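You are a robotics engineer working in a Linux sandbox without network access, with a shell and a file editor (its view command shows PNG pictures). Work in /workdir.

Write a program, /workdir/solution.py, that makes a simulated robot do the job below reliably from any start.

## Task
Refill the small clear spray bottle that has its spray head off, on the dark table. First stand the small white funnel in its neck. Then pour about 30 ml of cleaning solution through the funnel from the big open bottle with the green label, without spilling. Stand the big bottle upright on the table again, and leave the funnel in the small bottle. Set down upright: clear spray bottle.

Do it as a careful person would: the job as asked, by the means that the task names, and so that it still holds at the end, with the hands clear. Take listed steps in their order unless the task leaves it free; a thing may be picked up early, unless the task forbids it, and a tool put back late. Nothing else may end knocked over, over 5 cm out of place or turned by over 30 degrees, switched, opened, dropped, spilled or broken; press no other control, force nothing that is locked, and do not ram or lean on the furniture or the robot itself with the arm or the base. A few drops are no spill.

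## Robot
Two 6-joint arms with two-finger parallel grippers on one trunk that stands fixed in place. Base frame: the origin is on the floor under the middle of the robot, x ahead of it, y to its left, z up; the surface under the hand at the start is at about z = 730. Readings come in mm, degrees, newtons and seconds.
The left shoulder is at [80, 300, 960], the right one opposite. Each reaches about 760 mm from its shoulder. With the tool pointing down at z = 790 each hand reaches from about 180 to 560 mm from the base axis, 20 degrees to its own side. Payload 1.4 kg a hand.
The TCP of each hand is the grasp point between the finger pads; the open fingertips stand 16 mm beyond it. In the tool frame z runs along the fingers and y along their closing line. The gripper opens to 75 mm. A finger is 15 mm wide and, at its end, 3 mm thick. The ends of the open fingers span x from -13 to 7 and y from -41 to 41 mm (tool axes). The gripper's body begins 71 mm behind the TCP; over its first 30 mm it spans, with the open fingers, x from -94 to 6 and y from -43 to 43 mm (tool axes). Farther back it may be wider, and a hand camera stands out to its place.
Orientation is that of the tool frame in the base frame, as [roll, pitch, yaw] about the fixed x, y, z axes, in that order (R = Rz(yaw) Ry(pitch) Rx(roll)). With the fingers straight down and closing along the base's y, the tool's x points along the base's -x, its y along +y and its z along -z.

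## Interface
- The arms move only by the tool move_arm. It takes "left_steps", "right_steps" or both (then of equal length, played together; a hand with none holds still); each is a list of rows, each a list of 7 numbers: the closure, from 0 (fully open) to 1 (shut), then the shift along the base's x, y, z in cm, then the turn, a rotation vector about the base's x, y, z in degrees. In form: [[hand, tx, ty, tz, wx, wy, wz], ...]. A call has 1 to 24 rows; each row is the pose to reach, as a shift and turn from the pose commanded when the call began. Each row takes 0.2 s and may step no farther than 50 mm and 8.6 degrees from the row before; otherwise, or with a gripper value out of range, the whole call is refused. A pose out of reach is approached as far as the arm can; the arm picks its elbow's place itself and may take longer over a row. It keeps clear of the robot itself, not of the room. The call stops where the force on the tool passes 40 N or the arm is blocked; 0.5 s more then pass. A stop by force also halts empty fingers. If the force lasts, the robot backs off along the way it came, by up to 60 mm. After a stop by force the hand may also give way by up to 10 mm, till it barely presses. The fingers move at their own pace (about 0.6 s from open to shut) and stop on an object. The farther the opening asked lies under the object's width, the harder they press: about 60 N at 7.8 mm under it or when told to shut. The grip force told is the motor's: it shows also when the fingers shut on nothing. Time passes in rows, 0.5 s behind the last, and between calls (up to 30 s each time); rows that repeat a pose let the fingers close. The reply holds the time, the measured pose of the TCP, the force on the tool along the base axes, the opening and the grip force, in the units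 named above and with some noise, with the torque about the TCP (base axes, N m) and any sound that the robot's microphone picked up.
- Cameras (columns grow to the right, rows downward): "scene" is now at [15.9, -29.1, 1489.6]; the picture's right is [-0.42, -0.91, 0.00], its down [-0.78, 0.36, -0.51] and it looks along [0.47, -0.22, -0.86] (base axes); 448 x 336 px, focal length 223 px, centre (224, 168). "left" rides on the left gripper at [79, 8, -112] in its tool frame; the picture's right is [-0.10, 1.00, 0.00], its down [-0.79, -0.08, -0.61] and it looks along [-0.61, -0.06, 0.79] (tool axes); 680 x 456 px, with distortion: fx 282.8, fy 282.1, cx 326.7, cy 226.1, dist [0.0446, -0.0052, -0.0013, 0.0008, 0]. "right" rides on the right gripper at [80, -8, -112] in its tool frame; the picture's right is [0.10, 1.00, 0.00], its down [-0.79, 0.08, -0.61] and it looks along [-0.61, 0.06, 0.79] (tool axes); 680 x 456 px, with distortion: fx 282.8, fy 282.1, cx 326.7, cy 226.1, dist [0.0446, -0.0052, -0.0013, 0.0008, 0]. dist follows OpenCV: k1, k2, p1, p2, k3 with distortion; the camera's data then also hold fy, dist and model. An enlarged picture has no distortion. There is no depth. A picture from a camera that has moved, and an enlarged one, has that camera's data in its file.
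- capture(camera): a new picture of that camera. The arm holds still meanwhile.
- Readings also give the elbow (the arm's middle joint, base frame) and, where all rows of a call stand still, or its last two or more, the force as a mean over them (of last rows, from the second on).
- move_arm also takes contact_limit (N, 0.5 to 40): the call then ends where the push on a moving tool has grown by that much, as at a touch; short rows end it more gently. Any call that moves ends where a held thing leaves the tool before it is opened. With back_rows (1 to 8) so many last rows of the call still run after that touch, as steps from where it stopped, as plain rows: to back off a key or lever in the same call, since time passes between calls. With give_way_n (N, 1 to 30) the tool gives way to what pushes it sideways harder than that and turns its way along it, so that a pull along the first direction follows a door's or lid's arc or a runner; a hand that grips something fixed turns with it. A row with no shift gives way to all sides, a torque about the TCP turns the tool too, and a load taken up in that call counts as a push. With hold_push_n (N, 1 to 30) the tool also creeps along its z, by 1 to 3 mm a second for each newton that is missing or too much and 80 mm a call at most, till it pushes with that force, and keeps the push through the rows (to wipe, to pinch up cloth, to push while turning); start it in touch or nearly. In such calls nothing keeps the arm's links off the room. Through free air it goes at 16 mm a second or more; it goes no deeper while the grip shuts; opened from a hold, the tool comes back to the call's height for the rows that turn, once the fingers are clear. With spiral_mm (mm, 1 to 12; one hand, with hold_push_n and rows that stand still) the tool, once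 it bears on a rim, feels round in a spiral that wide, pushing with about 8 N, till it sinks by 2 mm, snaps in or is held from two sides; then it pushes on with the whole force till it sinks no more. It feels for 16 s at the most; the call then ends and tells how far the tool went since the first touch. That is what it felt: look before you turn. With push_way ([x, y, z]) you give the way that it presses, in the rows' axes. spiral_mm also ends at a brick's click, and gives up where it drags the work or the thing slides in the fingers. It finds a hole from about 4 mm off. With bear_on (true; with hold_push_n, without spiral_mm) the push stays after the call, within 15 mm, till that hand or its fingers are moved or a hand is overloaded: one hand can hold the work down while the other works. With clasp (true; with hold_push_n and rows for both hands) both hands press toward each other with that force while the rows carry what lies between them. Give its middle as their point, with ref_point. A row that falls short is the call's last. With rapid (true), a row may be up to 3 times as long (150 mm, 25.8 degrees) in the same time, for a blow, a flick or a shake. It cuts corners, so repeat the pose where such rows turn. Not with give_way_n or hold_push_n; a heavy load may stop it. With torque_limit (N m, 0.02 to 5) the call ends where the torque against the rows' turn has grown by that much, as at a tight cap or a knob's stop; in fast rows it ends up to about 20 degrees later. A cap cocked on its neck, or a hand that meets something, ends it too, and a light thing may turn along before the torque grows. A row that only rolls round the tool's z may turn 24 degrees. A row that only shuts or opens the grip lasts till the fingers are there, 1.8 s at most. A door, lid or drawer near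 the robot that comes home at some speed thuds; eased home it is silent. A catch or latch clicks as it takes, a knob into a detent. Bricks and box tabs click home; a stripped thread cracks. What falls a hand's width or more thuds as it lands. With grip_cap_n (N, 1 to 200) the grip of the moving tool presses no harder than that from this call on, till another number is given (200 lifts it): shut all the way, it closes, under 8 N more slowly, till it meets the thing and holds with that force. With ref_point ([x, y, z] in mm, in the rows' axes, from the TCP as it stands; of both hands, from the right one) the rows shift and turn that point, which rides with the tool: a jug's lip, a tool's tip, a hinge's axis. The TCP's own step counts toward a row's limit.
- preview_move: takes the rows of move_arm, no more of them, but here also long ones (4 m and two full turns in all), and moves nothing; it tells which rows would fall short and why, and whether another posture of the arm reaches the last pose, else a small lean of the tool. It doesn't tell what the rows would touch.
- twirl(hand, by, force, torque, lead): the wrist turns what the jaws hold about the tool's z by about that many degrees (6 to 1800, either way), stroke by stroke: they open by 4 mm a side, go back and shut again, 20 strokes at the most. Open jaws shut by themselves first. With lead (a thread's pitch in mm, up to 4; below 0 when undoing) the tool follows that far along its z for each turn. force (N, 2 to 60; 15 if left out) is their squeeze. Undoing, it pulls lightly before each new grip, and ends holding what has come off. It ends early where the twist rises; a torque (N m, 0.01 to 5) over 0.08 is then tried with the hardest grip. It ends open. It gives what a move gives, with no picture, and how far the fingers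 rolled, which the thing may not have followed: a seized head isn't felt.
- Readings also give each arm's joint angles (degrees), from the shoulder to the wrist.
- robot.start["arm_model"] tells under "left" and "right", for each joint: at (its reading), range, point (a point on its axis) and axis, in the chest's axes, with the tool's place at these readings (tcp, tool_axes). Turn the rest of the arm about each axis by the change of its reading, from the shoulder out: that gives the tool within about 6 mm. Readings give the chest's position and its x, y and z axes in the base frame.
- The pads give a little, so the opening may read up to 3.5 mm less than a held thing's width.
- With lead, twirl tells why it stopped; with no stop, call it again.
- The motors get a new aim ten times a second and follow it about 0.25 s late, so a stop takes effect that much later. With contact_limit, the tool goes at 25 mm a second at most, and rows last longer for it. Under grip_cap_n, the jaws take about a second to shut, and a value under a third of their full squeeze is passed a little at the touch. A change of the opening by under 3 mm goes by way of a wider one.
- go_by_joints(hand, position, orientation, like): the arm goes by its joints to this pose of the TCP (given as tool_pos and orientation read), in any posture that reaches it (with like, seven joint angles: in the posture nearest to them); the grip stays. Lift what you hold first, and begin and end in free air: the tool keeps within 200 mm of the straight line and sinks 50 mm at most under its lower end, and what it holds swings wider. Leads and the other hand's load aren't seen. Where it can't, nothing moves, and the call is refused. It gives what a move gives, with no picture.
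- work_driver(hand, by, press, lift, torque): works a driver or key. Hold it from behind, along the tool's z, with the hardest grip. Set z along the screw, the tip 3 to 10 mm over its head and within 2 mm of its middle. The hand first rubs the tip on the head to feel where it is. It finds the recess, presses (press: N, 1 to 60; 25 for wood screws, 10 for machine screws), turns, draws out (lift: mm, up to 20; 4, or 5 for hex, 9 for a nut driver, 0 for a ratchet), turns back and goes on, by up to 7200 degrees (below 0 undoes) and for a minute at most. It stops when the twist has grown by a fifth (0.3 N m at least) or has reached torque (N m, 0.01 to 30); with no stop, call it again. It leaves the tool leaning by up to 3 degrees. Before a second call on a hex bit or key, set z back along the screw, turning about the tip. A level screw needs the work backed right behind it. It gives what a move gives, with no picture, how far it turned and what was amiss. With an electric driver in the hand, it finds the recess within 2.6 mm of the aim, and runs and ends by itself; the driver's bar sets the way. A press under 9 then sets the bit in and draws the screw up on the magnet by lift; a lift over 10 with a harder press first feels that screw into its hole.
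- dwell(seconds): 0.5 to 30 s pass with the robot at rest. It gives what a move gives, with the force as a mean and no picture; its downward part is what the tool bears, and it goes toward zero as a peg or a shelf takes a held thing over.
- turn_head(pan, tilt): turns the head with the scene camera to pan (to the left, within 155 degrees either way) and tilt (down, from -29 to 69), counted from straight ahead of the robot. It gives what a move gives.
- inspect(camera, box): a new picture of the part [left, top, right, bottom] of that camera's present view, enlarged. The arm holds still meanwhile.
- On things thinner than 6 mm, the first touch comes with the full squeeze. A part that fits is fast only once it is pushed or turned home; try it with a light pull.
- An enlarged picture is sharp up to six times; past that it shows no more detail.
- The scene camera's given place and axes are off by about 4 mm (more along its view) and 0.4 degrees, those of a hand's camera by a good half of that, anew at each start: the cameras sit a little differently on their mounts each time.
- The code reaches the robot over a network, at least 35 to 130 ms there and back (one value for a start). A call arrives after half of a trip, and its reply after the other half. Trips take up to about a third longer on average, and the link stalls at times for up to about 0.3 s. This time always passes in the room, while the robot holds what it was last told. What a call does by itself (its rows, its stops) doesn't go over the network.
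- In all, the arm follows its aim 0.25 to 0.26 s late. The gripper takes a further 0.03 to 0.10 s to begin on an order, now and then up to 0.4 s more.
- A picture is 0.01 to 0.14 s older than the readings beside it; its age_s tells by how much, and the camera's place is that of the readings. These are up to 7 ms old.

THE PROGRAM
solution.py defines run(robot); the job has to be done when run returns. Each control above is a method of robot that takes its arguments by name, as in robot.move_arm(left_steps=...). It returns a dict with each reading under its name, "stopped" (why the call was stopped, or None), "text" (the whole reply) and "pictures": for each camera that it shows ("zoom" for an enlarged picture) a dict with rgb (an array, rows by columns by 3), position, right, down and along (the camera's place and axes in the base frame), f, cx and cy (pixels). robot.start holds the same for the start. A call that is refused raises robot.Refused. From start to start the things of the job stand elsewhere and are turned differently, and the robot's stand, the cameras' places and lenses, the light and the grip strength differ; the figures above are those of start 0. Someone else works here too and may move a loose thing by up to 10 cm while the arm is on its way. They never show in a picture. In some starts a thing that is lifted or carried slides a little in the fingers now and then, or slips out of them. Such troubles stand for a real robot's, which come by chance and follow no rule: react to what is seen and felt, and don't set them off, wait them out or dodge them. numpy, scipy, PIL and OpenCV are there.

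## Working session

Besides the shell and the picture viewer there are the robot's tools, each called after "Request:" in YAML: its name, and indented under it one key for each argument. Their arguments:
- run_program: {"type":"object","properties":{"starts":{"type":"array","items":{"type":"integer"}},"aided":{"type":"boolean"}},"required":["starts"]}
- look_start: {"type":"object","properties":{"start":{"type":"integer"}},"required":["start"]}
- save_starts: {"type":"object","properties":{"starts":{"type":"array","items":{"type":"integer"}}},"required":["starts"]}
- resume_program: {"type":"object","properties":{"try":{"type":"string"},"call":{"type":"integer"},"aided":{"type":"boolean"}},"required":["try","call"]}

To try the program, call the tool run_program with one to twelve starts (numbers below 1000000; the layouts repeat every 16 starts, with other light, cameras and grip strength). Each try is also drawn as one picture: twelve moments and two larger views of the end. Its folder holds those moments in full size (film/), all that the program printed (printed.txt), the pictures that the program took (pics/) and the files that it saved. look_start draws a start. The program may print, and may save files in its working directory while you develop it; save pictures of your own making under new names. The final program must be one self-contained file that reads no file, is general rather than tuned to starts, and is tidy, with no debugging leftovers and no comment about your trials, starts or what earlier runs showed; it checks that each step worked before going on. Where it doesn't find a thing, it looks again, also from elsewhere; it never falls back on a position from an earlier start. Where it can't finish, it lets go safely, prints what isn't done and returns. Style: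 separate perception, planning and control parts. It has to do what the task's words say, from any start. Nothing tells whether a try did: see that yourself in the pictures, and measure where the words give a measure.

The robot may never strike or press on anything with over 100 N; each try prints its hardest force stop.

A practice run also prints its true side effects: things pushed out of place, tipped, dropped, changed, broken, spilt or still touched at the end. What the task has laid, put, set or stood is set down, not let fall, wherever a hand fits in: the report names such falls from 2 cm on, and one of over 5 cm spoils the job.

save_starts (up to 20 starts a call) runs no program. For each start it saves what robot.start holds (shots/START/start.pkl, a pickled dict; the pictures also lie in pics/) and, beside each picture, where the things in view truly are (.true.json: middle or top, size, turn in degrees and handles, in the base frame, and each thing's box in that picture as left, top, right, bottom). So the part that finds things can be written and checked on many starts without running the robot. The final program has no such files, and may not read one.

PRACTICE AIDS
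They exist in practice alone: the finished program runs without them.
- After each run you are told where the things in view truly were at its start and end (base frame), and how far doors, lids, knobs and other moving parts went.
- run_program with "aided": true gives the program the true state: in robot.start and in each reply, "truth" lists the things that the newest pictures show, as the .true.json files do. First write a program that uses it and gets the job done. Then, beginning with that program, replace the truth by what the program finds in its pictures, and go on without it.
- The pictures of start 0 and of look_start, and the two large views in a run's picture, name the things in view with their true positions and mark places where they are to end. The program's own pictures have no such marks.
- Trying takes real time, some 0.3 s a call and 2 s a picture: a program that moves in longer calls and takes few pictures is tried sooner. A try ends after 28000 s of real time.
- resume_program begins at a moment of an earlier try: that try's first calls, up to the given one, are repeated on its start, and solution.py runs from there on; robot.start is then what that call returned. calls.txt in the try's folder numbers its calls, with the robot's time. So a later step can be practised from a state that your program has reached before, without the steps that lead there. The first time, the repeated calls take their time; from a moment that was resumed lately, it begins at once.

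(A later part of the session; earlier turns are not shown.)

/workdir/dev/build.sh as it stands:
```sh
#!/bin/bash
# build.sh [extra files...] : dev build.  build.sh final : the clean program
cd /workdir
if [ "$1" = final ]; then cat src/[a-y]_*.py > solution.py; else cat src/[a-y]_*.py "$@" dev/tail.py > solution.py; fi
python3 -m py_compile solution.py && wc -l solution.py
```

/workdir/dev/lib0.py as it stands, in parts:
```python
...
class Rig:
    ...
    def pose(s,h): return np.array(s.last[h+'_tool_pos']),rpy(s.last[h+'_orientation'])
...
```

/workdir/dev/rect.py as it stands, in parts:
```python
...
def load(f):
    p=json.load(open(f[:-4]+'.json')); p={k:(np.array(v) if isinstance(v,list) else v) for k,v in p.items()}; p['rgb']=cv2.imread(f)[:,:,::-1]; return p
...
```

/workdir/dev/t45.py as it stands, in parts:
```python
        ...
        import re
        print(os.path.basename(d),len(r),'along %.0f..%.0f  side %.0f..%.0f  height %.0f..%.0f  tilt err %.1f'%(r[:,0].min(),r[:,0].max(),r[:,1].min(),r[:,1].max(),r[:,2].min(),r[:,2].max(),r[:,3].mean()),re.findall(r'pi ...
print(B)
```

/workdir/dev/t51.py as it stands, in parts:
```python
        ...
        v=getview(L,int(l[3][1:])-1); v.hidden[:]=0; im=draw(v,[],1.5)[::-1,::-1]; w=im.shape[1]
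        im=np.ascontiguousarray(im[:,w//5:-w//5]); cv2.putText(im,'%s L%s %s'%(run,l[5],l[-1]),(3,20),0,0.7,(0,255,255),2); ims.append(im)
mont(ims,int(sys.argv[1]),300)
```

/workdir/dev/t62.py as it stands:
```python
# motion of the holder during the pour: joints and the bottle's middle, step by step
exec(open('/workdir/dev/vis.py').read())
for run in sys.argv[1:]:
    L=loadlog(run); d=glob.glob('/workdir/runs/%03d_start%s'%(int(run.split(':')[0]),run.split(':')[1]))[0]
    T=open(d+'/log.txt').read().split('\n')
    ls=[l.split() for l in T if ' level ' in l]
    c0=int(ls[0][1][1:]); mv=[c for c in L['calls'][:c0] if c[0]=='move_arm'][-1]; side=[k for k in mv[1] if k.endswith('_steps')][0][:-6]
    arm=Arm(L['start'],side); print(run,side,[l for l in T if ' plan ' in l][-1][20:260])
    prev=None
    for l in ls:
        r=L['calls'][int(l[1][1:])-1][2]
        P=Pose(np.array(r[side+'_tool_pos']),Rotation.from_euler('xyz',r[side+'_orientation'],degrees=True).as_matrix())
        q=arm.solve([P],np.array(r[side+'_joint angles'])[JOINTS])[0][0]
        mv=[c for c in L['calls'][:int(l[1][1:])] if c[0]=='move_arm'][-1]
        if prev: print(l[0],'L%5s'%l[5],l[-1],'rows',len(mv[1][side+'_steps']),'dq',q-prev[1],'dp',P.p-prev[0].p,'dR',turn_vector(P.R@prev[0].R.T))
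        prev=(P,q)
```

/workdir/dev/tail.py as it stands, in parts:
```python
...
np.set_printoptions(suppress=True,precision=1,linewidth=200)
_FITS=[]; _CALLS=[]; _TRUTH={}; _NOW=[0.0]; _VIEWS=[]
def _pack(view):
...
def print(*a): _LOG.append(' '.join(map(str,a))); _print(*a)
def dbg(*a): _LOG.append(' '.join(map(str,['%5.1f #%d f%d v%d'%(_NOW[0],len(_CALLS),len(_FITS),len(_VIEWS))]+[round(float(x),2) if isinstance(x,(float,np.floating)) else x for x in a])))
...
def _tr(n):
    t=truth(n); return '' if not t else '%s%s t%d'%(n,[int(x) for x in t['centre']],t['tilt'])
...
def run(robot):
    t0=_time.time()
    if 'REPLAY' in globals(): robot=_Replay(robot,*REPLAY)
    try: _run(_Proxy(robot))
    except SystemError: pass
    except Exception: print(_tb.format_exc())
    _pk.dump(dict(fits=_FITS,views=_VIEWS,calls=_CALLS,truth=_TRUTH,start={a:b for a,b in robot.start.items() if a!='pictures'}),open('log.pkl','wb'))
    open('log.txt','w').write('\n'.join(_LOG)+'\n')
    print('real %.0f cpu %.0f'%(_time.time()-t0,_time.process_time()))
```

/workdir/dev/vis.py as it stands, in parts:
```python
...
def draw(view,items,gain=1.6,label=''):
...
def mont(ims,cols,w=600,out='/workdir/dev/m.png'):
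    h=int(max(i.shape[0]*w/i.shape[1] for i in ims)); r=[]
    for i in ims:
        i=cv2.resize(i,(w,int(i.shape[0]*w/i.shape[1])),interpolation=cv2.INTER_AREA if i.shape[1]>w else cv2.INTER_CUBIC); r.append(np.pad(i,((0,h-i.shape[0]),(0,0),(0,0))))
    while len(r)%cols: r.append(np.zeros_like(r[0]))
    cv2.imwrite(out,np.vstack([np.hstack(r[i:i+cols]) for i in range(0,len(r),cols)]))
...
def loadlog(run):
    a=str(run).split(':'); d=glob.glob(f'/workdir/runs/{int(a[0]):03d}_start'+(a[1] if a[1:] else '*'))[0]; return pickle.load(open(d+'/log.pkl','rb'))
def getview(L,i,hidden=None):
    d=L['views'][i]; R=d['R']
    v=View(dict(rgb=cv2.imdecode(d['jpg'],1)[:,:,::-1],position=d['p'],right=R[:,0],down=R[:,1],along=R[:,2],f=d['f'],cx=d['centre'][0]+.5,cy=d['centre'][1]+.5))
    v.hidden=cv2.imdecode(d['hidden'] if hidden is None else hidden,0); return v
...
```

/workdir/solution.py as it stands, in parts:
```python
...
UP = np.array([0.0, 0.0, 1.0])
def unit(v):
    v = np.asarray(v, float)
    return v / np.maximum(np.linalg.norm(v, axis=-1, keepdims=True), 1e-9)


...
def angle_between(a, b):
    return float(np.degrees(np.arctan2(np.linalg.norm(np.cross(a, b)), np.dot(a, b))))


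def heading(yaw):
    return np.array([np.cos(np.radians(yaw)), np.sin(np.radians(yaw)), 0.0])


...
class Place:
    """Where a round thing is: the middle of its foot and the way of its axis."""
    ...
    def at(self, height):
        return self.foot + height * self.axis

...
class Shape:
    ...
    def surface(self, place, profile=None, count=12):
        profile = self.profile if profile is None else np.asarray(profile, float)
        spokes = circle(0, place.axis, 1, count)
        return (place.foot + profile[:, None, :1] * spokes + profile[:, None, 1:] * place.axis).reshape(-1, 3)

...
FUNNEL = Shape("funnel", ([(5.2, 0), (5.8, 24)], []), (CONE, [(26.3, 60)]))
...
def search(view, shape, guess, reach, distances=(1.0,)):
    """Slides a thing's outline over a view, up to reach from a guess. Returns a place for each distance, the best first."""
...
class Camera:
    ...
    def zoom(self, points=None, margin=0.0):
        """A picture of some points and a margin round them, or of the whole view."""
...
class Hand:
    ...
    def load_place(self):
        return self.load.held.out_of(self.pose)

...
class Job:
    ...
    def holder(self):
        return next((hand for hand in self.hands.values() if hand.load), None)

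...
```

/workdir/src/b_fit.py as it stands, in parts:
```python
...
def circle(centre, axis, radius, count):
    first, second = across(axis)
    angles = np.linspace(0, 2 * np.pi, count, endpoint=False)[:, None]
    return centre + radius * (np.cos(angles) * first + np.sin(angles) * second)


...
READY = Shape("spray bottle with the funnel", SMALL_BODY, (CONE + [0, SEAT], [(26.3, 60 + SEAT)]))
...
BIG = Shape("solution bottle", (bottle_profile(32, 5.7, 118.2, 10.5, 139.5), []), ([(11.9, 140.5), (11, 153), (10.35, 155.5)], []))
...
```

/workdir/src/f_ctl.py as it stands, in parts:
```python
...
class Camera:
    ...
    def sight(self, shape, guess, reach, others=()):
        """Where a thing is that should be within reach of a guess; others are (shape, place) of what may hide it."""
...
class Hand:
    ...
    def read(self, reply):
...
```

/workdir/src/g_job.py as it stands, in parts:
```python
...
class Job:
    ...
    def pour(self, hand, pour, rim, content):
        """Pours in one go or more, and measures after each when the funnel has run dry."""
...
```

```bash
cd /workdir; sed -i "s/    r=L\['calls'\]\[int(l\[1\]\[1:\])-1\]\[2\]/    r=[c for c in L['calls'][:int(l[1][1:])] if side+'_tool_pos' in c[2]][-1][2]/" dev/t62.py; python3 dev/t62.py 40:144 40:146 40:147 | cut -c1-150
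```

```text
40:144 right plan ['right', '24 Grip(yaw=(-15), pitch=33, height=74, pad=(-3, 0, 0))', '24 Pour(yaw=(-60), skew=-15)', '28 (Pose(p=array([377.9, 179.9
368.6 L  0.0 t72 rows 3 dq [-0.66 -0.12  0.17 -0.35 -1.23 -0.62] dp [ 0.9 -0.4  1.8] dR [1.02 0.32 0.3 ]
370.4 L  0.0 t73 rows 3 dq [-0.37  0.08  0.83 -1.13 -0.95 -0.02] dp [-0.5 -0.3 -2. ] dR [ 0.82  0.41 -0.05]
372.1 L  0.0 t74 rows 3 dq [-0.78  0.14  0.12 -0.36 -1.2  -0.48] dp [ 1.7 -0.9  0.6] dR [0.9  0.48 0.04]
373.7 L  0.0 t75 rows 3 dq [-0.5   0.27  0.13 -0.13 -1.37 -0.65] dp [-1.  -0.3 -0.2] dR [0.79 0.77 0.53]
375.4 L  0.0 t77 rows 3 dq [-0.6  -0.12  0.18 -0.15 -1.08  0.26] dp [ 0.9 -0.7  1.7] dR [ 0.85  0.69 -0.5 ]
377.1 L  0.0 t77 rows 3 dq [-0.48 -0.32  0.67 -0.67 -0.99 -0.44] dp [-0.5 -1.1  0.8] dR [0.92 0.14 0.23]
378.8 L-0.25 t79 rows 3 dq [-0.56  0.56  0.31 -0.26 -1.34  0.43] dp [-0.6 -0.8 -2.3] dR [ 0.62  1.46 -0.51]
380.9 L-0.75 t79 rows 3 dq [-0.19  0.06  0.13 -0.65 -0.9  -0.5 ] dp [0.1 1.4 1.2] dR [ 0.95 -0.07  0.54]
382.6 L  6.0 t80 rows 3 dq [-0.42 -0.05  0.51 -0.35 -0.84  0.01] dp [-0.7 -1.3 -0.4] dR [ 0.56  0.58 -0.16]
384.2 L 12.5 t81 rows 3 dq [ 0.46  0.33  0.11 -0.77 -0.81  1.13] dp [-2.   4.4  0.1] dR [ 0.8   0.76 -0.26]
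386.0 L 17.5 t82 rows 3 dq [ 0.34 -0.13 -0.12 -0.81 -0.66  0.62] dp [0.1 4.7 3.7] dR [ 1.14 -0.13  0.02]
387.5 L25.75 t83 rows 2 dq [-0.36 -0.08  0.02  0.05 -0.63 -0.6 ] dp [ 0.2 -0.8  1.3] dR [0.48 0.04 0.37]
389.1 L31.75 t83 rows 2 dq [ 0.18  0.2   0.07 -0.31 -0.12 -0.34] dp [-1.1  1.  -1. ] dR [ 0.12 -0.14  0.51]
394.7 L 34.5 t74 rows 4 dq [ 2.44 -1.04 -2.24  4.85  9.1   0.6 ] dp [ 3.1 -6.5 -3.2] dR [-7.62 -3.96 -1.11]
40:146 right lan ['right', '17 Grip(yaw=(0), pitch=17, height=108, pad=(-3, 0, 0))', '24 Pour(yaw=(60), skew=15)', '29 (Pose(p=array([318.2,  67.7, 87
228.5 L  0.0 t71 rows 3 dq [ 0.13  0.9  -1.1   0.91  0.44  0.02] dp [ 0.8  0.2 -0.6] dR [-0.76  0.31  0.12]
230.3 L  0.0 t72 rows 3 dq [ 0.22  1.29 -1.68  1.51  0.59  0.64] dp [ 0.3  0.6 -0.5] dR [-1.06  0.41 -0.36]
232.0 L  0.0 t73 rows 3 dq [ 0.25  1.07 -1.36  1.16  0.35  0.16] dp [ 0.2  1.1 -0.7] dR [-0.78  0.45  0.11]
233.7 L  0.0 t74 rows 3 dq [ 0.31  0.93 -1.19  1.19  0.39  0.03] dp [-0.5  0.9 -0.3] dR [-0.87  0.51  0.32]
235.3 L  0.0 t75 rows 3 dq [ 0.01  1.26 -1.65  1.55  0.35  0.05] dp [ 0.6 -0.6 -0.5] dR [-0.97  0.71  0.  ]
237.0 L  0.0 t76 rows 3 dq [ 0.04  0.92 -1.26  1.19  0.27 -0.03] dp [ 0.4 -0.3 -0.1] dR [-0.73  0.53  0.1 ]
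238.7 L  0.0 t77 rows 3 dq [ 0.23  0.98 -1.38  1.31  0.33  0.27] dp [-0.3  0.8  0.1] dR [-0.79  0.45  0.02]
240.4 L  0.0 t78 rows 3 dq [ 0.17  1.28 -1.57  1.61  0.35  0.24] dp [-0.6  0.  -0.8] dR [-1.05  0.76  0.  ]
241.9 L  0.0 t78 rows 3 dq [ 0.11  0.89 -1.2   1.02  0.34  0.34] dp [ 0.3  0.3 -0.3] dR [-0.68  0.25 -0.15]
243.6 L 5.75 t80 rows 3 dq [ 0.1   1.47 -2.13  1.99  0.33  0.27] dp [0.1 0.  0.2] dR [-1.05  0.77 -0.1 ]
245.1 L 7.75 t81 rows 2 dq [ 0.13 -0.87  1.38  0.42  0.54  0.16] dp [-4.7 -4.2  2.7] dR [-0.98  0.36  0.08]
246.5 L 13.5 t81 rows 2 dq [-0.23 -0.29  0.48  0.36  0.12 -0.19] dp [-1.4 -3.5  1.2] dR [-0.43  0.43 -0.03]
248.0 L 20.5 t82 rows 2 dq [-0.01  0.7  -0.95  0.42  0.15 -0.01] dp [ 1.7  0.7 -0.8] dR [-0.22  0.04  0.03]
249.5 L24.25 t82 rows 2 dq [ 0.08  0.6  -0.66  0.41  0.04  0.2 ] dp [ 0.2  0.8 -1.2] dR [-0.24  0.18 -0.1 ]
251.0 L26.25 t83 rows 2 dq [ 0.06  0.52 -0.41  0.54  0.61 -0.03] dp [ 0.3 -1.4 -0.5] dR [-0.87  0.17  0.23]
252.5 L33.25 t83 rows 2 dq [ 0.13  0.33 -0.78  0.69 -0.05  0.05] dp [-0.2  1.1  1.2] dR [-0.11  0.19  0.07]
257.9 L36.75 t75 rows 4 dq [-0.89 -7.76  9.75 -9.74 -3.16 -1.35] dp [0.1 2.3 2.2] dR [ 7.09 -3.85 -0.18]
40:147 left lan ['left', '21 Grip(yaw=(10), pitch=25, height=78, pad=(-3, 0, 0))', '27 Pour(yaw=(15), skew=28)', '22 (Pose(p=array([ 336.1, -181.3,  9
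175.1 L  0.0 t77 rows 3 dq [-0.29  0.97 -1.02  1.11 -1.03 -0.06] dp [-0.1  0.  -0.7] dR [-0.33  1.39  0.05]
176.9 L  0.0 t78 rows 3 dq [-0.31  1.06 -1.34  1.38 -0.7  -0.57] dp [ 0.8  0.8 -0.8] dR [-0.12  1.   -0.28]
178.9 L  0.0 t79 rows 3 dq [-0.37  0.94 -0.98  0.62 -1.11 -0.31] dp [ 1.6 -0.3 -0.6] dR [-0.7   0.89 -0.06]
180.8 L  5.0 t80 rows 3 dq [-0.06  0.77 -1.26  1.56 -0.64 -0.08] dp [-1.1 -0.4  1.1] dR [-0.02  1.2  -0.1 ]
182.5 L11.75 t81 rows 2 dq [-0.08  0.22  0.31  0.65 -0.46 -0.08] dp [-3.5  1.6 -1.8] dR [ 0.18  1.2  -0.05]
184.2 L 16.0 t82 rows 2 dq [ 0.34 -0.11  0.43 -0.3  -0.47  0.45] dp [-3.1 -2.6  0.1] dR [-0.3   0.5  -0.02]
185.9 L 24.0 t82 rows 2 dq [-0.29 -0.03 -0.42  0.53 -0.54 -0.25] dp [1.  0.8 3.1] dR [-0.48  0.19  0.03]
187.6 L 29.5 t82 rows 2 dq [ 0.24  0.29 -0.5   0.28 -0.4   0.08] dp [-1.  -2.5  0.9] dR [-0.29  0.3  -0.22]
193.3 L32.75 t74 rows 4 dq [ 1.52 -5.79  8.06 -8.7   6.6   1.53] dp [ 0.8  2.1 -5.1] dR [ 2.49 -8.06  0.82]
```

```bash
cd /workdir; cp solution.py dev/final_ctx11.py; cat dev/ed.py; cat > dev/x60.py <<'E'


# ---- diagnostic: bursts of watcher pictures in the pour ----
_gauge=Job.gauge
def _g(self,watcher,watched):
    content=_gauge(self,watcher,watched)
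    ready=watched
    pts=np.vstack([FUNNEL.surface(Place(ready.at(70),ready.axis)),ready.at(175)])
    def c():
        h=self.holder()
        if angle_between(h.load_place().axis,UP)>77:
            for _ in range(7):
                watcher.camera.zoom(pts,10); dbg('burst',self.rig.time,_tr('B'))
        return content()
    return c
Job.gauge=_g
E
dev/build.sh dev/x60.py
```

```text
def sub(f,a,b,n=1):
    f=f if '/' in f else __import__('glob').glob('/workdir/src/%s_*.py'%f)[0]
    s=open(f).read(); assert a in s,(f,a); open(f,'w').write(s.replace(a,b) if n==0 else s.replace(a,b,n))
def cut(f,a,b,new):
    f=f if '/' in f else __import__('glob').glob('/workdir/src/%s_*.py'%f)[0]
    s=open(f).read(); i=s.index(a); j=s.index(b,i) if b else len(s); open(f,'w').write(s[:i]+new+s[j:])
2121 solution.py
```

Request:
run_program:
  starts: [178,183]
  aided: true

```text
start 178: the program ran to its end; ended at 288 s after 309 calls; force stops 0; side effects: none; picture: runs/043_start178/film.png
truly, at the start (base frame, mm): small white funnel middle [274.0, 26.0, 760.0], turned -159.0 degrees; white-topped spray bottle middle [422.0, -76.0, 777.0], turned -60.0 degrees; solution bottle middle [780.0, -278.0, 808.0], turned -113.0 degrees; dark table top [600.0, 242.0, 730.0], turned -180.0 degrees; white spray button middle [428.0, -219.0, 740.0], slid to -0.0 (shut 0.0, open 5.0); pink spray button middle [533.0, -151.0, 837.0], slid to -0.0 (shut 0.0, open 5.0); white spray head middle [457.0, -207.0, 740.0], turned 111.0 degrees; pink spray head middle [533.0, -151.0, 805.0], turned -140.0 degrees; blue spray button middle [470.0, 600.0, 837.0], slid to -0.0 (shut 0.0, open 5.0); blue spray head middle [470.0, 600.0, 805.0], turned 0.0 degrees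; pink-topped spray bottle middle [533.0, -151.0, 776.0], turned -140.0 degrees; dip tube of the white head middle [504.0, -188.0, 736.0], turned to 0.4 degrees (shut -32.0, open 32.0); purple spray button middle [589.0, -142.0, 837.0], slid to -0.0 (shut 0.0, open 5.0); dip tube of the pink head middle [536.0, -149.0, 756.0], turned to -0.1 degrees (shut -32.0, open 32.0); purple spray head middle [589.0, -142.0, 805.0], turned -30.0 degrees; blue-topped spray bottle middle [470.0, 600.0, 776.0], turned 0.0 degrees
truly, at the end (base frame, mm): small white funnel middle [422.0, -76.0, 828.0], turned 152.0 degrees; white-topped spray bottle middle [422.0, -76.0, 777.0], turned -60.0 degrees; solution bottle middle [771.0, -281.0, 808.0], turned -114.0 degrees; dark table top [600.0, 242.0, 730.0], turned -180.0 degrees; white spray button middle [428.0, -219.0, 740.0], slid to -0.0 (shut 0.0, open 5.0); white spray head middle [457.0, -207.0, 740.0], turned 111.0 degrees; pink spray button middle [533.0, -151.0, 837.0], slid to -0.0 (shut 0.0, open 5.0); pink spray head middle [533.0, -151.0, 805.0], turned -140.0 degrees
truly, parts that move: white spray button slides from 0 (shut) to 5 (open) mm: -0 at the start, -0 to -0 on the way, -0 at the end; pink spray button slides from 0 (shut) to 5 (open) mm: -0 at the start, -0 to -0 on the way, -0 at the end; blue spray button slides from 0 (shut) to 5 (open) mm: -0 at the start, -0 to -0 on the way, -0 at the end; dip tube of the white head turns from -32 (shut) to 32 (open) degrees: 0.4 at the start, 0.4 to 0.4 on the way, 0.4 at the end; purple spray button slides from 0 (shut) to 5 (open) mm: -0 at the start, -0 to -0 on the way, -0 at the end; dip tube of the pink head turns from -32 (shut) to 32 (open) degrees: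 -0.1 at the start, -0.1 to -0.1 on the way, -0.1 at the end; dip tube of the purple head turns from -32 (shut) to 32 (open) degrees: -0.1 at the start, -0.1 to -0.1 on the way, -0.1 at the end; flip lid of the solution bottle turns from 0 (shut) to 150 (open) degrees: -0 at the start, -0 to -0 on the way, -0 at the end
Trouble: the fingers can't be brought round the solution bottle.
Done: the funnel stands in the spray bottle, which holds about 32 ml.
real 1079 cpu 47

start 183: the program ran to its end; ended at 187 s after 233 calls; force stops 0; side effects: none; picture: runs/043_start183/film.png
truly, at the start (base frame, mm): small white funnel middle [263.0, 68.0, 760.0], turned 57.0 degrees; white-topped spray bottle middle [399.0, -62.0, 777.0], turned 127.0 degrees; solution bottle middle [675.0, -236.0, 808.0], turned -28.0 degrees; dark table top [650.0, 242.0, 730.0], turned 180.0 degrees; pink spray button middle [464.0, -231.0, 837.0], slid to -0.0 (shut 0.0, open 5.0); pink spray head middle [464.0, -231.0, 805.0], turned -140.0 degrees; purple spray button middle [521.0, -223.0, 837.0], slid to -0.0 (shut 0.0, open 5.0); purple spray head middle [521.0, -223.0, 805.0], turned -30.0 degrees; pink-topped spray bottle middle [464.0, -231.0, 776.0], turned -140.0 degrees; white spray button middle [365.0, -319.0, 740.0], slid to -0.0 (shut 0.0, open 5.0); white spray head middle [396.0, -312.0, 740.0], turned -77.0 degrees; dip tube of the pink head middle [467.0, -229.0, 756.0], turned to -0.1 degrees (shut -32.0, open 32.0); purple-topped spray bottle middle [521.0, -223.0, 776.0], turned -30.0 degrees; dip tube of the purple head middle [517.0, -225.0, 756.0], turned to -0.1 degrees (shut -32.0, open 32.0); blue spray button middle [520.0,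 600.0, 837.0], slid to -0.0 (shut 0.0, open 5.0); blue spray head middle [520.0, 600.0, 805.0], turned 0.0 degrees
truly, at the end (base frame, mm): small white funnel middle [399.0, -62.0, 828.0], turned 10.0 degrees; white-topped spray bottle middle [399.0, -62.0, 777.0], turned 127.0 degrees; solution bottle middle [677.0, -237.0, 808.0], turned -27.0 degrees; dark table top [650.0, 242.0, 730.0], turned 180.0 degrees; pink spray button middle [464.0, -231.0, 837.0], slid to -0.0 (shut 0.0, open 5.0); pink spray head middle [464.0, -231.0, 805.0], turned -140.0 degrees; white spray button middle [365.0, -319.0, 740.0], slid to -0.0 (shut 0.0, open 5.0); white spray head middle [396.0, -312.0, 740.0], turned -77.0 degrees; purple spray button middle [521.0, -223.0, 837.0], slid to -0.0 (shut 0.0, open 5.0); pink-topped spray bottle middle [464.0, -231.0, 776.0], turned -140.0 degrees; purple spray head middle [521.0, -223.0, 805.0], turned -30.0 degrees; dip tube of the white head middle [445.0, -300.0, 744.0], turned to -0.3 degrees (shut -32.0, open 32.0); dip tube of the pink head middle [467.0, -229.0, 756.0], turned to -0.1 degrees (shut -32.0, open 32.0); purple-topped spray bottle middle [521.0, -223.0, 776.0], turned -30.0 degrees; dip tube of the purple head middle [517.0, -225.0, 756.0], turned to -0.1 degrees (shut -32.0, open 32.0)
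truly, parts that move: pink spray button slides from 0 (shut) to 5 (open) mm: -0 at the start, -0 to -0 on the way, -0 at the end; purple spray button slides from 0 (shut) to 5 (open) mm: -0 at the start, -0 to -0 on the way, -0 at the end; white spray button slides from 0 (shut) to 5 (open) mm: -0 at the start, -0 to -0 on the way, -0 at the end; dip tube of the pink head turns from -32 (shut) to 32 (open) degrees: -0.1 at the start, -0.1 to -0.1 on the way, -0.1 at the end; dip tube of the purple head turns from -32 (shut) to 32 (open) degrees: -0.1 at the start, -0.1 to -0.1 on the way, -0.1 at the end; blue spray button slides from 0 (shut) to 5 (open) mm: -0 at the start, -0 to -0 on the way, -0 at the end; dip tube of the white head turns from -32 (shut) to 32 (open) degrees: -0.3 at the start, -0.3 to -0.3 on the way, -0.3 at the end; flip lid of the solution bottle turns from 0 (shut) to 150 (open) degrees: -0 at the start, -0 to -0 on the way, -0 at the end
Done: the funnel stands in the spray bottle, which holds about 34 ml.
real 783 cpu 36
```

```bash
cd /workdir; cat > dev/t63.py <<'E'
# bursts of the watcher's pictures: t63.py run:start first_burst n_bursts
exec(open('/workdir/dev/vis.py').read())
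run=sys.argv[1]; L=loadlog(run); d=glob.glob('/workdir/runs/%03d_start%s'%(int(run.split(':')[0]),run.split(':')[1]))[0]
T=[l.split() for l in open(d+'/log.txt')]
B=[];cur=[]
for l in T:
    if l[4:5]==['burst']: cur.append(l)
    elif l[4:5]==['level'] and cur: B.append((cur,l)); cur=[]
print([(i,b[1][5],b[1][-1]) for i,b in enumerate(B)])
ims=[]
for cur,lv in B[int(sys.argv[2]):][:int(sys.argv[3])]:
    for l in cur:
        v=getview(L,int(l[3][1:])-1); v.hidden[:]=0; im=draw(v,[],1.5)[::-1,::-1]; w=im.shape[1]; h=im.shape[0]
        im=np.ascontiguousarray(im[h//12:-h//4,w//4:-w//4]); cv2.putText(im,'%s L%s %s'%(l[5],lv[5],l[-1]),(3,24),0,0.8,(0,255,255),2); ims.append(im)
mont(ims,7,230)
E
python3 dev/t63.py 43:178 1 7
```

```text
[(0, '0.0', 't75'), (1, '0.0', 't76'), (2, '0.0', 't77'), (3, '0.0', 't77'), (4, '0.75', 't79'), (5, '5.0', 't79'), (6, '8.75', 't80'), (7, '14.75', 't81'), (8, '20.5', 't81'), (9, '25.5', 't82'), (10, '32.0', 't83')]
```

View /workdir/dev/m.png

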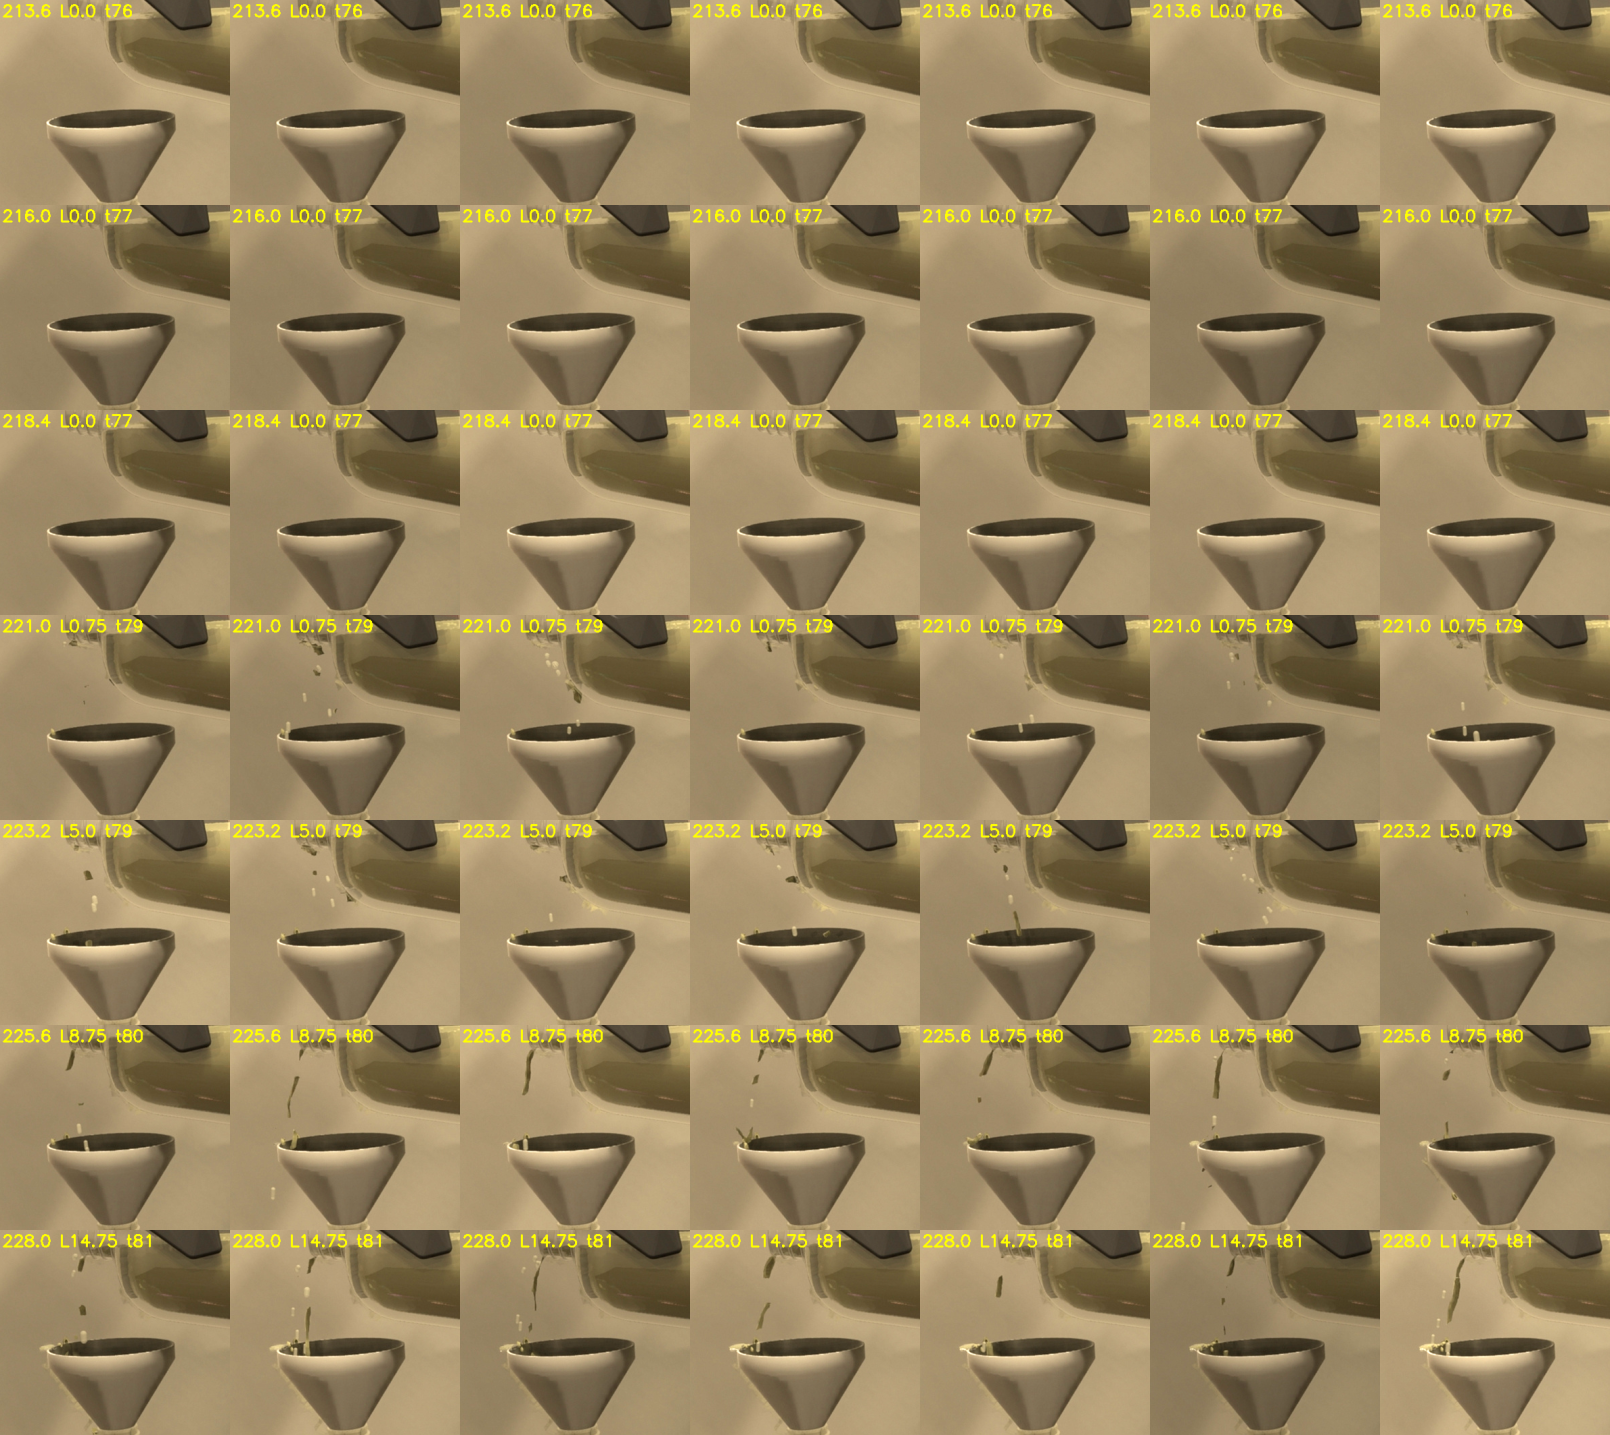

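```bash
cd /workdir; python3 dev/t63.py 43:183 0 7
```

```text
[(0, '5.0', 't80'), (1, '8.0', 't80'), (2, '13.25', 't81'), (3, '18.25', 't81'), (4, '22.75', 't82'), (5, '26.25', 't82'), (6, '32.75', 't83')]
```

View /workdir/dev/m.png

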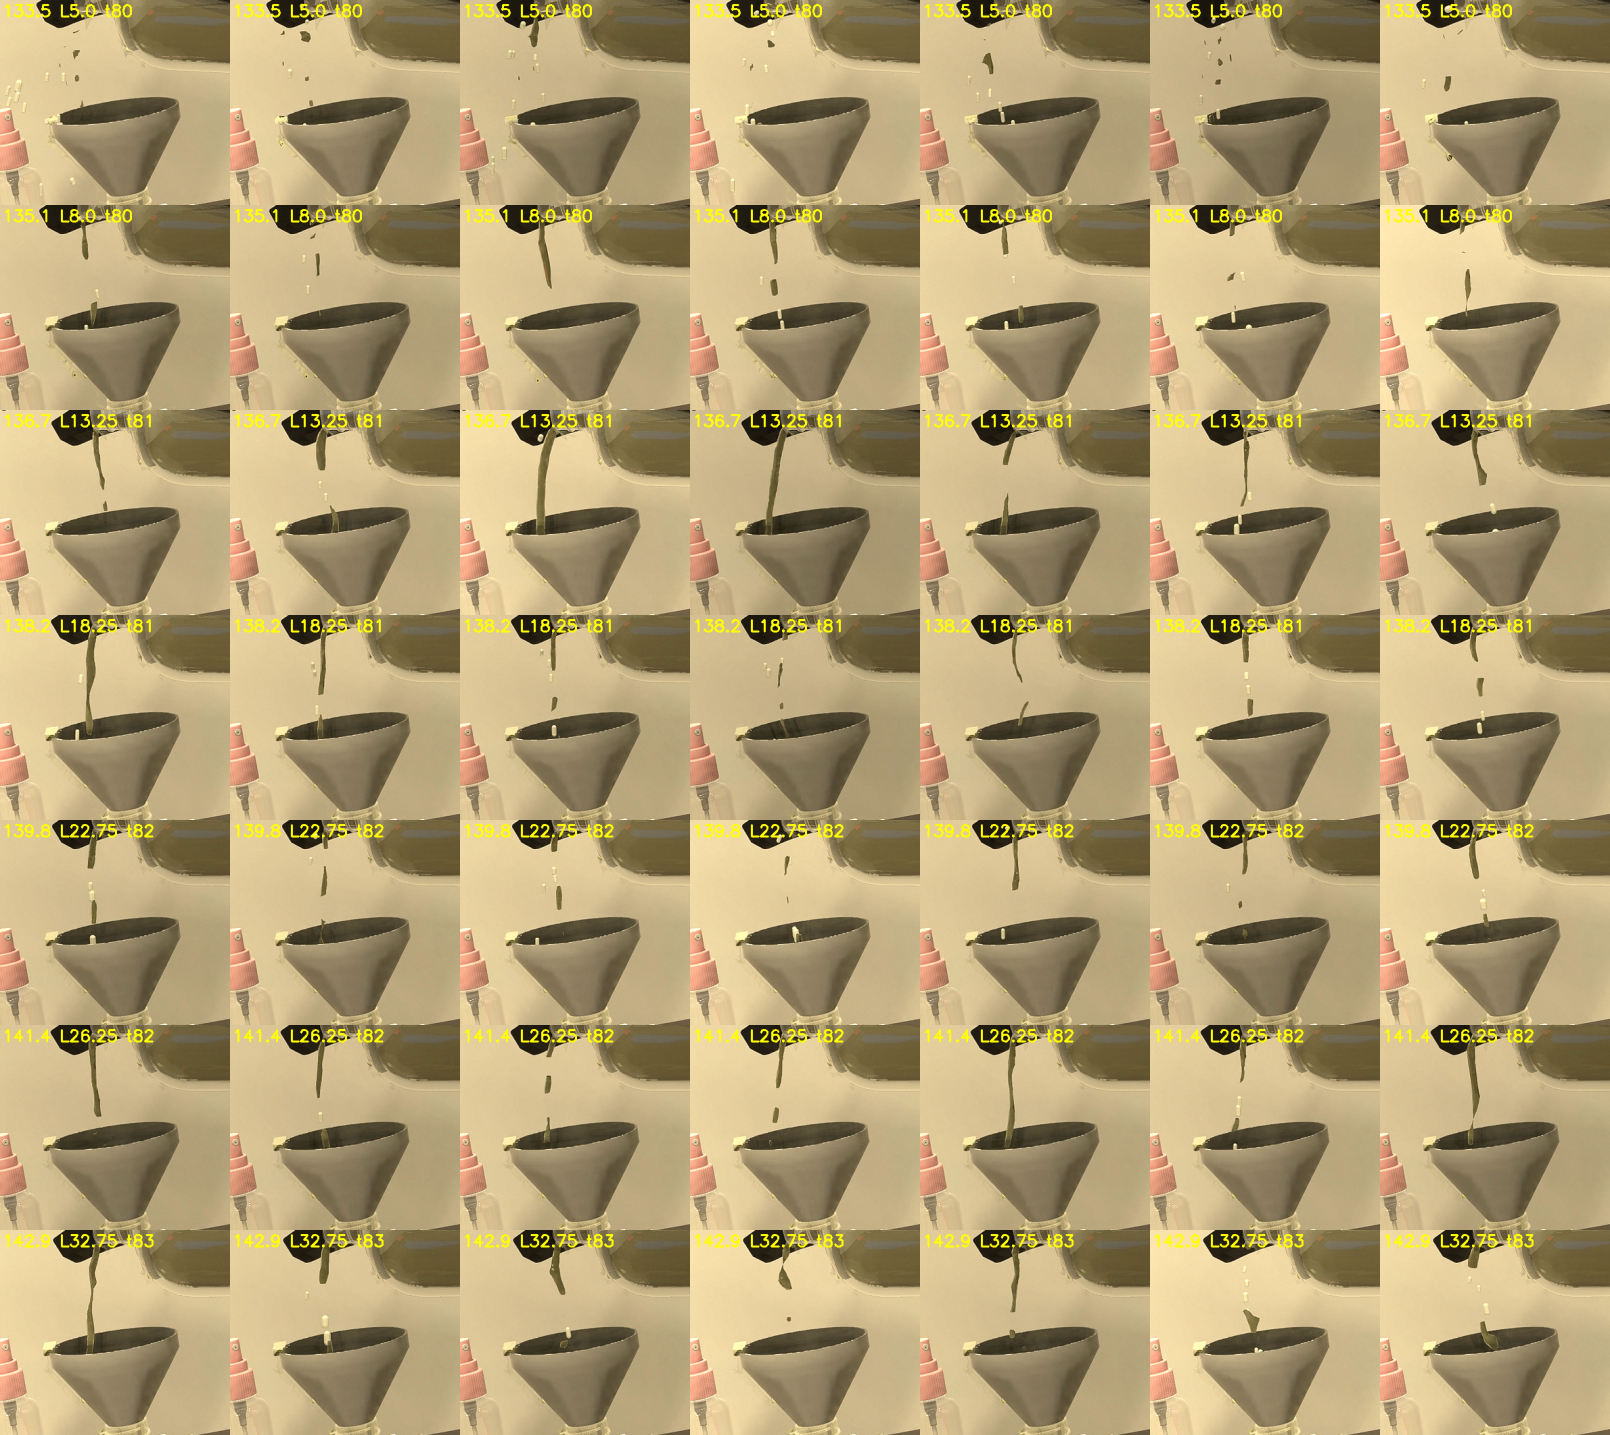

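```bash
cd /workdir; cat > dev/t64.py <<'E'
# true lip against the funnel's rim, and what the program believed, at the look before the flow begins
exec(open('/workdir/dev/vis.py').read())
import re
for d in [d for a in sys.argv[1:] for d in sorted(glob.glob('/workdir/runs/'+a))]:
    if not os.path.exists(d+'/log.pkl'): continue
    L=pickle.load(open(d+'/log.pkl','rb')); T=open(d+'/log.txt').read().split('\n')
    lv=[i for i,l in enumerate(T) if ' level ' in l]
    if not lv: continue
    k=next((i for i in lv if float(T[i].split()[5])>3),None)
    if k is None: continue
    out=[]
    plan=[l for l in T[:k] if ' plan ' in l and 'Pour' in l][-1]; yaw,skew=map(float,re.search(r'Pour\(yaw=\(?(-?\d+)\)?, skew=(-?\d+)',plan).groups())
    side=re.search(r"\['(\w+)'",plan).group(1); grip=re.search(r'pitch=(\d+), height=(\d+)',plan).groups()
    rl=[l for l in T[:k] if ' rim [' in l][-1]; nums=lambda s:np.array(s.split(),float)
    rim,lean=[nums(x) for x in re.findall(r'\[([-\d. ]+)\]',rl)[:2]]
    way=heading(yaw); left=np.cross(UP,way)
    for i in (lv[max(lv.index(k)-1,0)],):
        f=L['fits'][int(T[i].split()[2][1:])-1]; tr=f['truth']; B=tr['solution bottle']; F=tr['small white funnel']
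        ax=f['axis']; w=unit(ax*[1,1,0]); t=np.radians(B['tilt']); c=np.array(B['centre'])-np.array(F['centre'])-30*UP
        lip=c+78*(np.sin(t)*w+np.cos(t)*UP)+10.4*(np.cos(t)*w-np.sin(t)*UP)
        down=unit(np.cross(ax,np.cross(ax,UP))); bel=f['foot']+156*ax+10.4*down-rim
        cb=f['foot']+78*ax-rim
        print('%s %5s yaw%4d skew%4d p%s h%3s tilt %d | true ahead %5.1f up %5.1f | believed ahead %5.1f up %5.1f | centre err ahead %5.1f left %5.1f up %5.1f | lean %s'%(d[-12:],side,yaw,skew,*grip,B['tilt'],lip@way,lip[2],bel@way,bel[2],(c-cb)@way,(c-cb)@left,(c-cb)[2],lean))
E
python3 dev/t64.py '039*' '040*' '043*'; python3 -c "
import pickle;L=pickle.load(open('runs/043_start183/log.pkl','rb'));print([f for f in L['fits']][-60]['truth']['solution bottle'],L['truth']['small white funnel'])"; grep -n "def label_slide" -B2 -A28 solution.py; grep -n "def fit_held" -A22 solution.py;  grep -n "def likeliest_hold" -A12 solution.py
```

```text
039_start136 right yaw -15 skew -15 p33 h 74 tilt 79 | true ahead  -3.1 up  32.7 | believed ahead   1.5 up  36.9 | centre err ahead  -4.5 left  -4.5 up  -7.6 | lean [3.1 1.2]
039_start137 right yaw -45 skew -15 p25 h 78 tilt 80 | true ahead   0.8 up  43.3 | believed ahead  -3.5 up  36.4 | centre err ahead   4.0 left   8.2 up  11.9 | lean [-4.8 -1.5]
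039_start138 right yaw -75 skew -28 p25 h 78 tilt 79 | true ahead  -2.5 up  39.7 | believed ahead  -0.7 up  38.0 | centre err ahead  -2.0 left  -2.6 up   4.5 | lean [1.5 2.3]
039_start139 right yaw  75 skew  45 p25 h100 tilt 80 | true ahead  -2.2 up  36.3 | believed ahead  -1.0 up  35.8 | centre err ahead  -1.2 left   0.2 up   1.2 | lean [-0.4  0.2]
039_start140  left yaw  15 skew  28 p25 h 78 tilt 79 | true ahead   0.9 up  35.7 | believed ahead   0.5 up  35.6 | centre err ahead   0.6 left   0.8 up  -2.4 | lean [ 1.5 -1.7]
039_start141 right yaw -30 skew -28 p25 h 78 tilt 79 | true ahead  -0.5 up  36.7 | believed ahead  -2.8 up  38.0 | centre err ahead   1.9 left   3.4 up   3.4 | lean [-2.4  0.6]
039_start142 right yaw -30 skew -28 p25 h 78 tilt 79 | true ahead  -4.2 up  32.7 | believed ahead   0.7 up  37.5 | centre err ahead  -4.7 left  -2.8 up  -7.1 | lean [ 2.  -1.3]
039_start143 right yaw-105 skew -15 p25 h100 tilt 80 | true ahead  -5.8 up  34.3 | believed ahead   0.3 up  34.7 | centre err ahead  -6.0 left  -0.9 up  -2.6 | lean [-2.2 -0.9]
040_start144 right yaw -60 skew -15 p33 h 74 tilt 79 | true ahead   8.4 up  36.7 | believed ahead   7.9 up  38.1 | centre err ahead   0.5 left   4.0 up  -2.3 | lean [-1.3 -1.7]
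040_start145 right yaw  45 skew  15 p33 h 74 tilt 79 | true ahead   6.4 up  34.7 | believed ahead   7.4 up  40.1 | centre err ahead  -1.1 left  -1.2 up  -3.2 | lean [-0.4 -0. ]
040_start146 right yaw  60 skew  15 p17 h108 tilt 78 | true ahead   1.5 up  31.0 | believed ahead   8.2 up  35.9 | centre err ahead  -6.5 left   5.8 up -11.8 | lean [2.4 2.3]
040_start147  left yaw  15 skew  28 p25 h 78 tilt 79 | true ahead   6.7 up  39.7 | believed ahead   7.7 up  43.8 | centre err ahead  -1.5 left  -3.1 up   1.0 | lean [0.9 4.1]
040_start148 right yaw -45 skew -15 p17 h108 tilt 79 | true ahead   3.6 up  38.7 | believed ahead   6.2 up  35.9 | centre err ahead  -2.5 left   0.8 up   1.5 | lean [-0.2  0.4]
040_start149 right yaw -30 skew -28 p25 h 78 tilt 79 | true ahead   5.0 up  37.7 | believed ahead   9.7 up  33.4 | centre err ahead  -4.6 left   1.7 up  -0.7 | lean [ 0.7 -0.9]
040_start150 right yaw  90 skew  15 p33 h100 tilt 79 | true ahead   6.6 up  35.7 | believed ahead  11.0 up  39.0 | centre err ahead  -4.4 left   3.8 up  -5.6 | lean [0.7 2.7]
040_start151 right yaw -15 skew -15 p33 h 74 tilt 79 | true ahead   5.0 up  38.7 | believed ahead   6.9 up  38.7 | centre err ahead  -2.1 left   4.9 up   2.5 | lean [-1.7 -2.1]
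040_start155 right yaw -45 skew -45 p25 h110 tilt 80 | true ahead   6.5 up  38.3 | believed ahead   7.1 up  38.0 | centre err ahead  -0.6 left   4.8 up   0.5 | lean [-1.5 -1.1]
040_start159 right yaw-105 skew -15 p25 h100 tilt 80 | true ahead   0.8 up  37.3 | believed ahead   7.7 up  36.8 | centre err ahead  -6.8 left  -1.4 up  -2.1 | lean [-3.2 -1.3]
043_start178 right yaw -30 skew -15 p17 h108 tilt 79 | true ahead  13.1 up  37.7 | believed ahead   7.2 up  37.1 | centre err ahead   6.0 left  -0.1 up  -1.8 | lean [2.3 1.7]
043_start183 right yaw -15 skew -15 p33 h 74 tilt 79 | true ahead   5.7 up  41.7 | believed ahead   7.0 up  39.0 | centre err ahead  -1.6 left   6.5 up   5.7 | lean [-1.9 -1.8]
{'name': 'solution bottle', 'centre': [330.0, -38.0, 895.0], 'size': [64.0, 64.0, 156.0], 'yaw': -91.0, 'tilt': 79, 'foot_top_z': [836.0, 954.0]} {'name': 'small white funnel', 'centre': [399.0, -62.0, 828.0], 'size': [52.0, 52.0, 60.0], 'yaw': 10.0, 'tilt': 1, 'foot_top_z': [797.0, 859.0]}
398-
399-
400:def label_slide(view, place):
401-    """How far along its axis the solution bottle's green label shows from where a place has it."""
402-    heights = np.arange(LABEL[0] - 30, LABEL[1] + 30, 0.5)
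403-    near = unit(np.cross(np.cross(place.axis, view.frame.p - place.foot), place.axis))
404-    spokes = turn(np.arange(-66, 67, 2)[:, None] * place.axis) @ near
405-    pixels = view.project(place.foot + BIG.radius * spokes + heights[:, None, None] * place.axis)
406-    tint, seen = view.tones(0.8)[..., 1], view.sees(pixels)
407-    green = seen & (sample(tint, pixels) > np.percentile(tint[::8, ::8], 40) + 0.16)
408-    columns = green.mean(0) > 0.08
409-    if columns.sum() < 3:
410-        return 0.0
411-    votes = np.minimum(green[:, columns].sum(1), 2) - 0.7 * (seen[:, columns].mean(1) > 0.7)
412-    slides = np.arange(-30, 30.1, 0.5)
413-    return slides[np.argmax(np.convolve(votes, np.ones(int(2 * np.ptp(LABEL))), "valid") - 0.04 * np.abs(slides))]
414-
415-
416-def fit_held(view, shape, guess, shift_sd, tilt_sd, loose):
417-    """A sighting of a thing in the fingers. There the solution bottle's ends hardly show, but its label does."""
418-    if shape is not BIG:
419-        return fit(view, shape, guess, guess, shift_sd, tilt_sd, loose)
420-    for _ in range(2):
421-        sighting = fit(view, BIG_SIDES, guess, guess, shift_sd, tilt_sd, loose)
422-        slide = label_slide(view, sighting.place)
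423-        guess = Place(sighting.place.at(slide), sighting.place.axis)
424-        if abs(slide) < 3:
425-            break
426-    return replace(sighting, place=guess)
427-
428-
416:def fit_held(view, shape, guess, shift_sd, tilt_sd, loose):
417-    """A sighting of a thing in the fingers. There the solution bottle's ends hardly show, but its label does."""
418-    if shape is not BIG:
419-        return fit(view, shape, guess, guess, shift_sd, tilt_sd, loose)
420-    for _ in range(2):
421-        sighting = fit(view, BIG_SIDES, guess, guess, shift_sd, tilt_sd, loose)
422-        slide = label_slide(view, sighting.place)
423-        guess = Place(sighting.place.at(slide), sighting.place.axis)
424-        if abs(slide) < 3:
425-            break
426-    return replace(sighting, place=guess)
427-
428-
429-def likeliest_hold(sightings, before, pads):
430-    """The best of some sightings of a held thing, which turns between the pads sooner than it shifts across them."""
431-    def score(sighting):
432-        shift = sighting.place.at((pads - before.foot) @ before.axis) - before.foot
433-        in_sight = min(sighting.seen / max(sightings[0].seen, 1e-3), 1)
434-        return sighting.match * in_sight - 0.025 * np.linalg.norm(np.cross(shift, before.axis))
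435-
436-    return max(sightings, key=score)
437-
438-
429:def likeliest_hold(sightings, before, pads):
430-    """The best of some sightings of a held thing, which turns between the pads sooner than it shifts across them."""
431-    def score(sighting):
432-        shift = sighting.place.at((pads - before.foot) @ before.axis) - before.foot
433-        in_sight = min(sighting.seen / max(sightings[0].seen, 1e-3), 1)
434-        return sighting.match * in_sight - 0.025 * np.linalg.norm(np.cross(shift, before.axis))
435-
436-    return max(sightings, key=score)
437-
438-
439-def judged(view, shape, sighting):
440-    """A sighting whose match allows for a funnel that leans in the neck, but not for one that is missing."""
441-    if shape is not READY:
```

```bash
cd /workdir
sed -i 's/_FITS=\[\]; _CALLS/_EXTRA=[]; _FITS=[]; _CALLS/; s/_pk.dump(dict(fits=_FITS,/_pk.dump(dict(extra=_EXTRA,fits=_FITS,/' dev/tail.py
cat > dev/x61.py <<'E'


# ---- data: wide pictures by the watcher before the flow ----
_gauge=Job.gauge; _btf=Job.bring_to_funnel; _S={}
def _b(self,hand,pour):
    _S['rim']=_btf(self,hand,pour); _S['pour']=pour.how; return _S['rim']
Job.bring_to_funnel=_b
def _g(self,watcher,watched):
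    content=_gauge(self,watcher,watched)
    ready=watcher.camera.sight(READY,watched,10); count=[0]
    def wide():
        h=self.holder(); big=h.load_place(); shift=ready.at(READY.height)-_S['rim'].p
        pts=np.vstack([READY.surface(ready),BIG.surface(Place(big.foot+shift,big.axis))])
        near=np.vstack([FUNNEL.surface(Place(ready.at(70),ready.axis)),circle(big.at(100)+shift,big.axis,32,8),circle(big.at(156)+shift,big.axis,12,8)])
        ids=[watcher.camera.zoom(p,10)._id for p in (pts,near)]
        _EXTRA.append(dict(views=ids,big=(big.foot,big.axis),ready=(ready.foot,ready.axis),rim=(_S['rim'].p,_S['rim'].R),pose=(h.pose.p,h.pose.R),opening=h.opening,joints=h.joints,side=h.side,
                           wpose=(watcher.pose.p,watcher.pose.R),wopening=watcher.opening,yaw=_S['pour'].yaw,skew=_S['pour'].skew,truth=dict(_TRUTH)))
    wide()
    def c():
        count[0]+=1
        if count[0] in (3,6) and self.poured==0: wide()
        return content()
    return c
Job.gauge=_g
E
dev/build.sh dev/x61.py
```

```text
2129 solution.py
```

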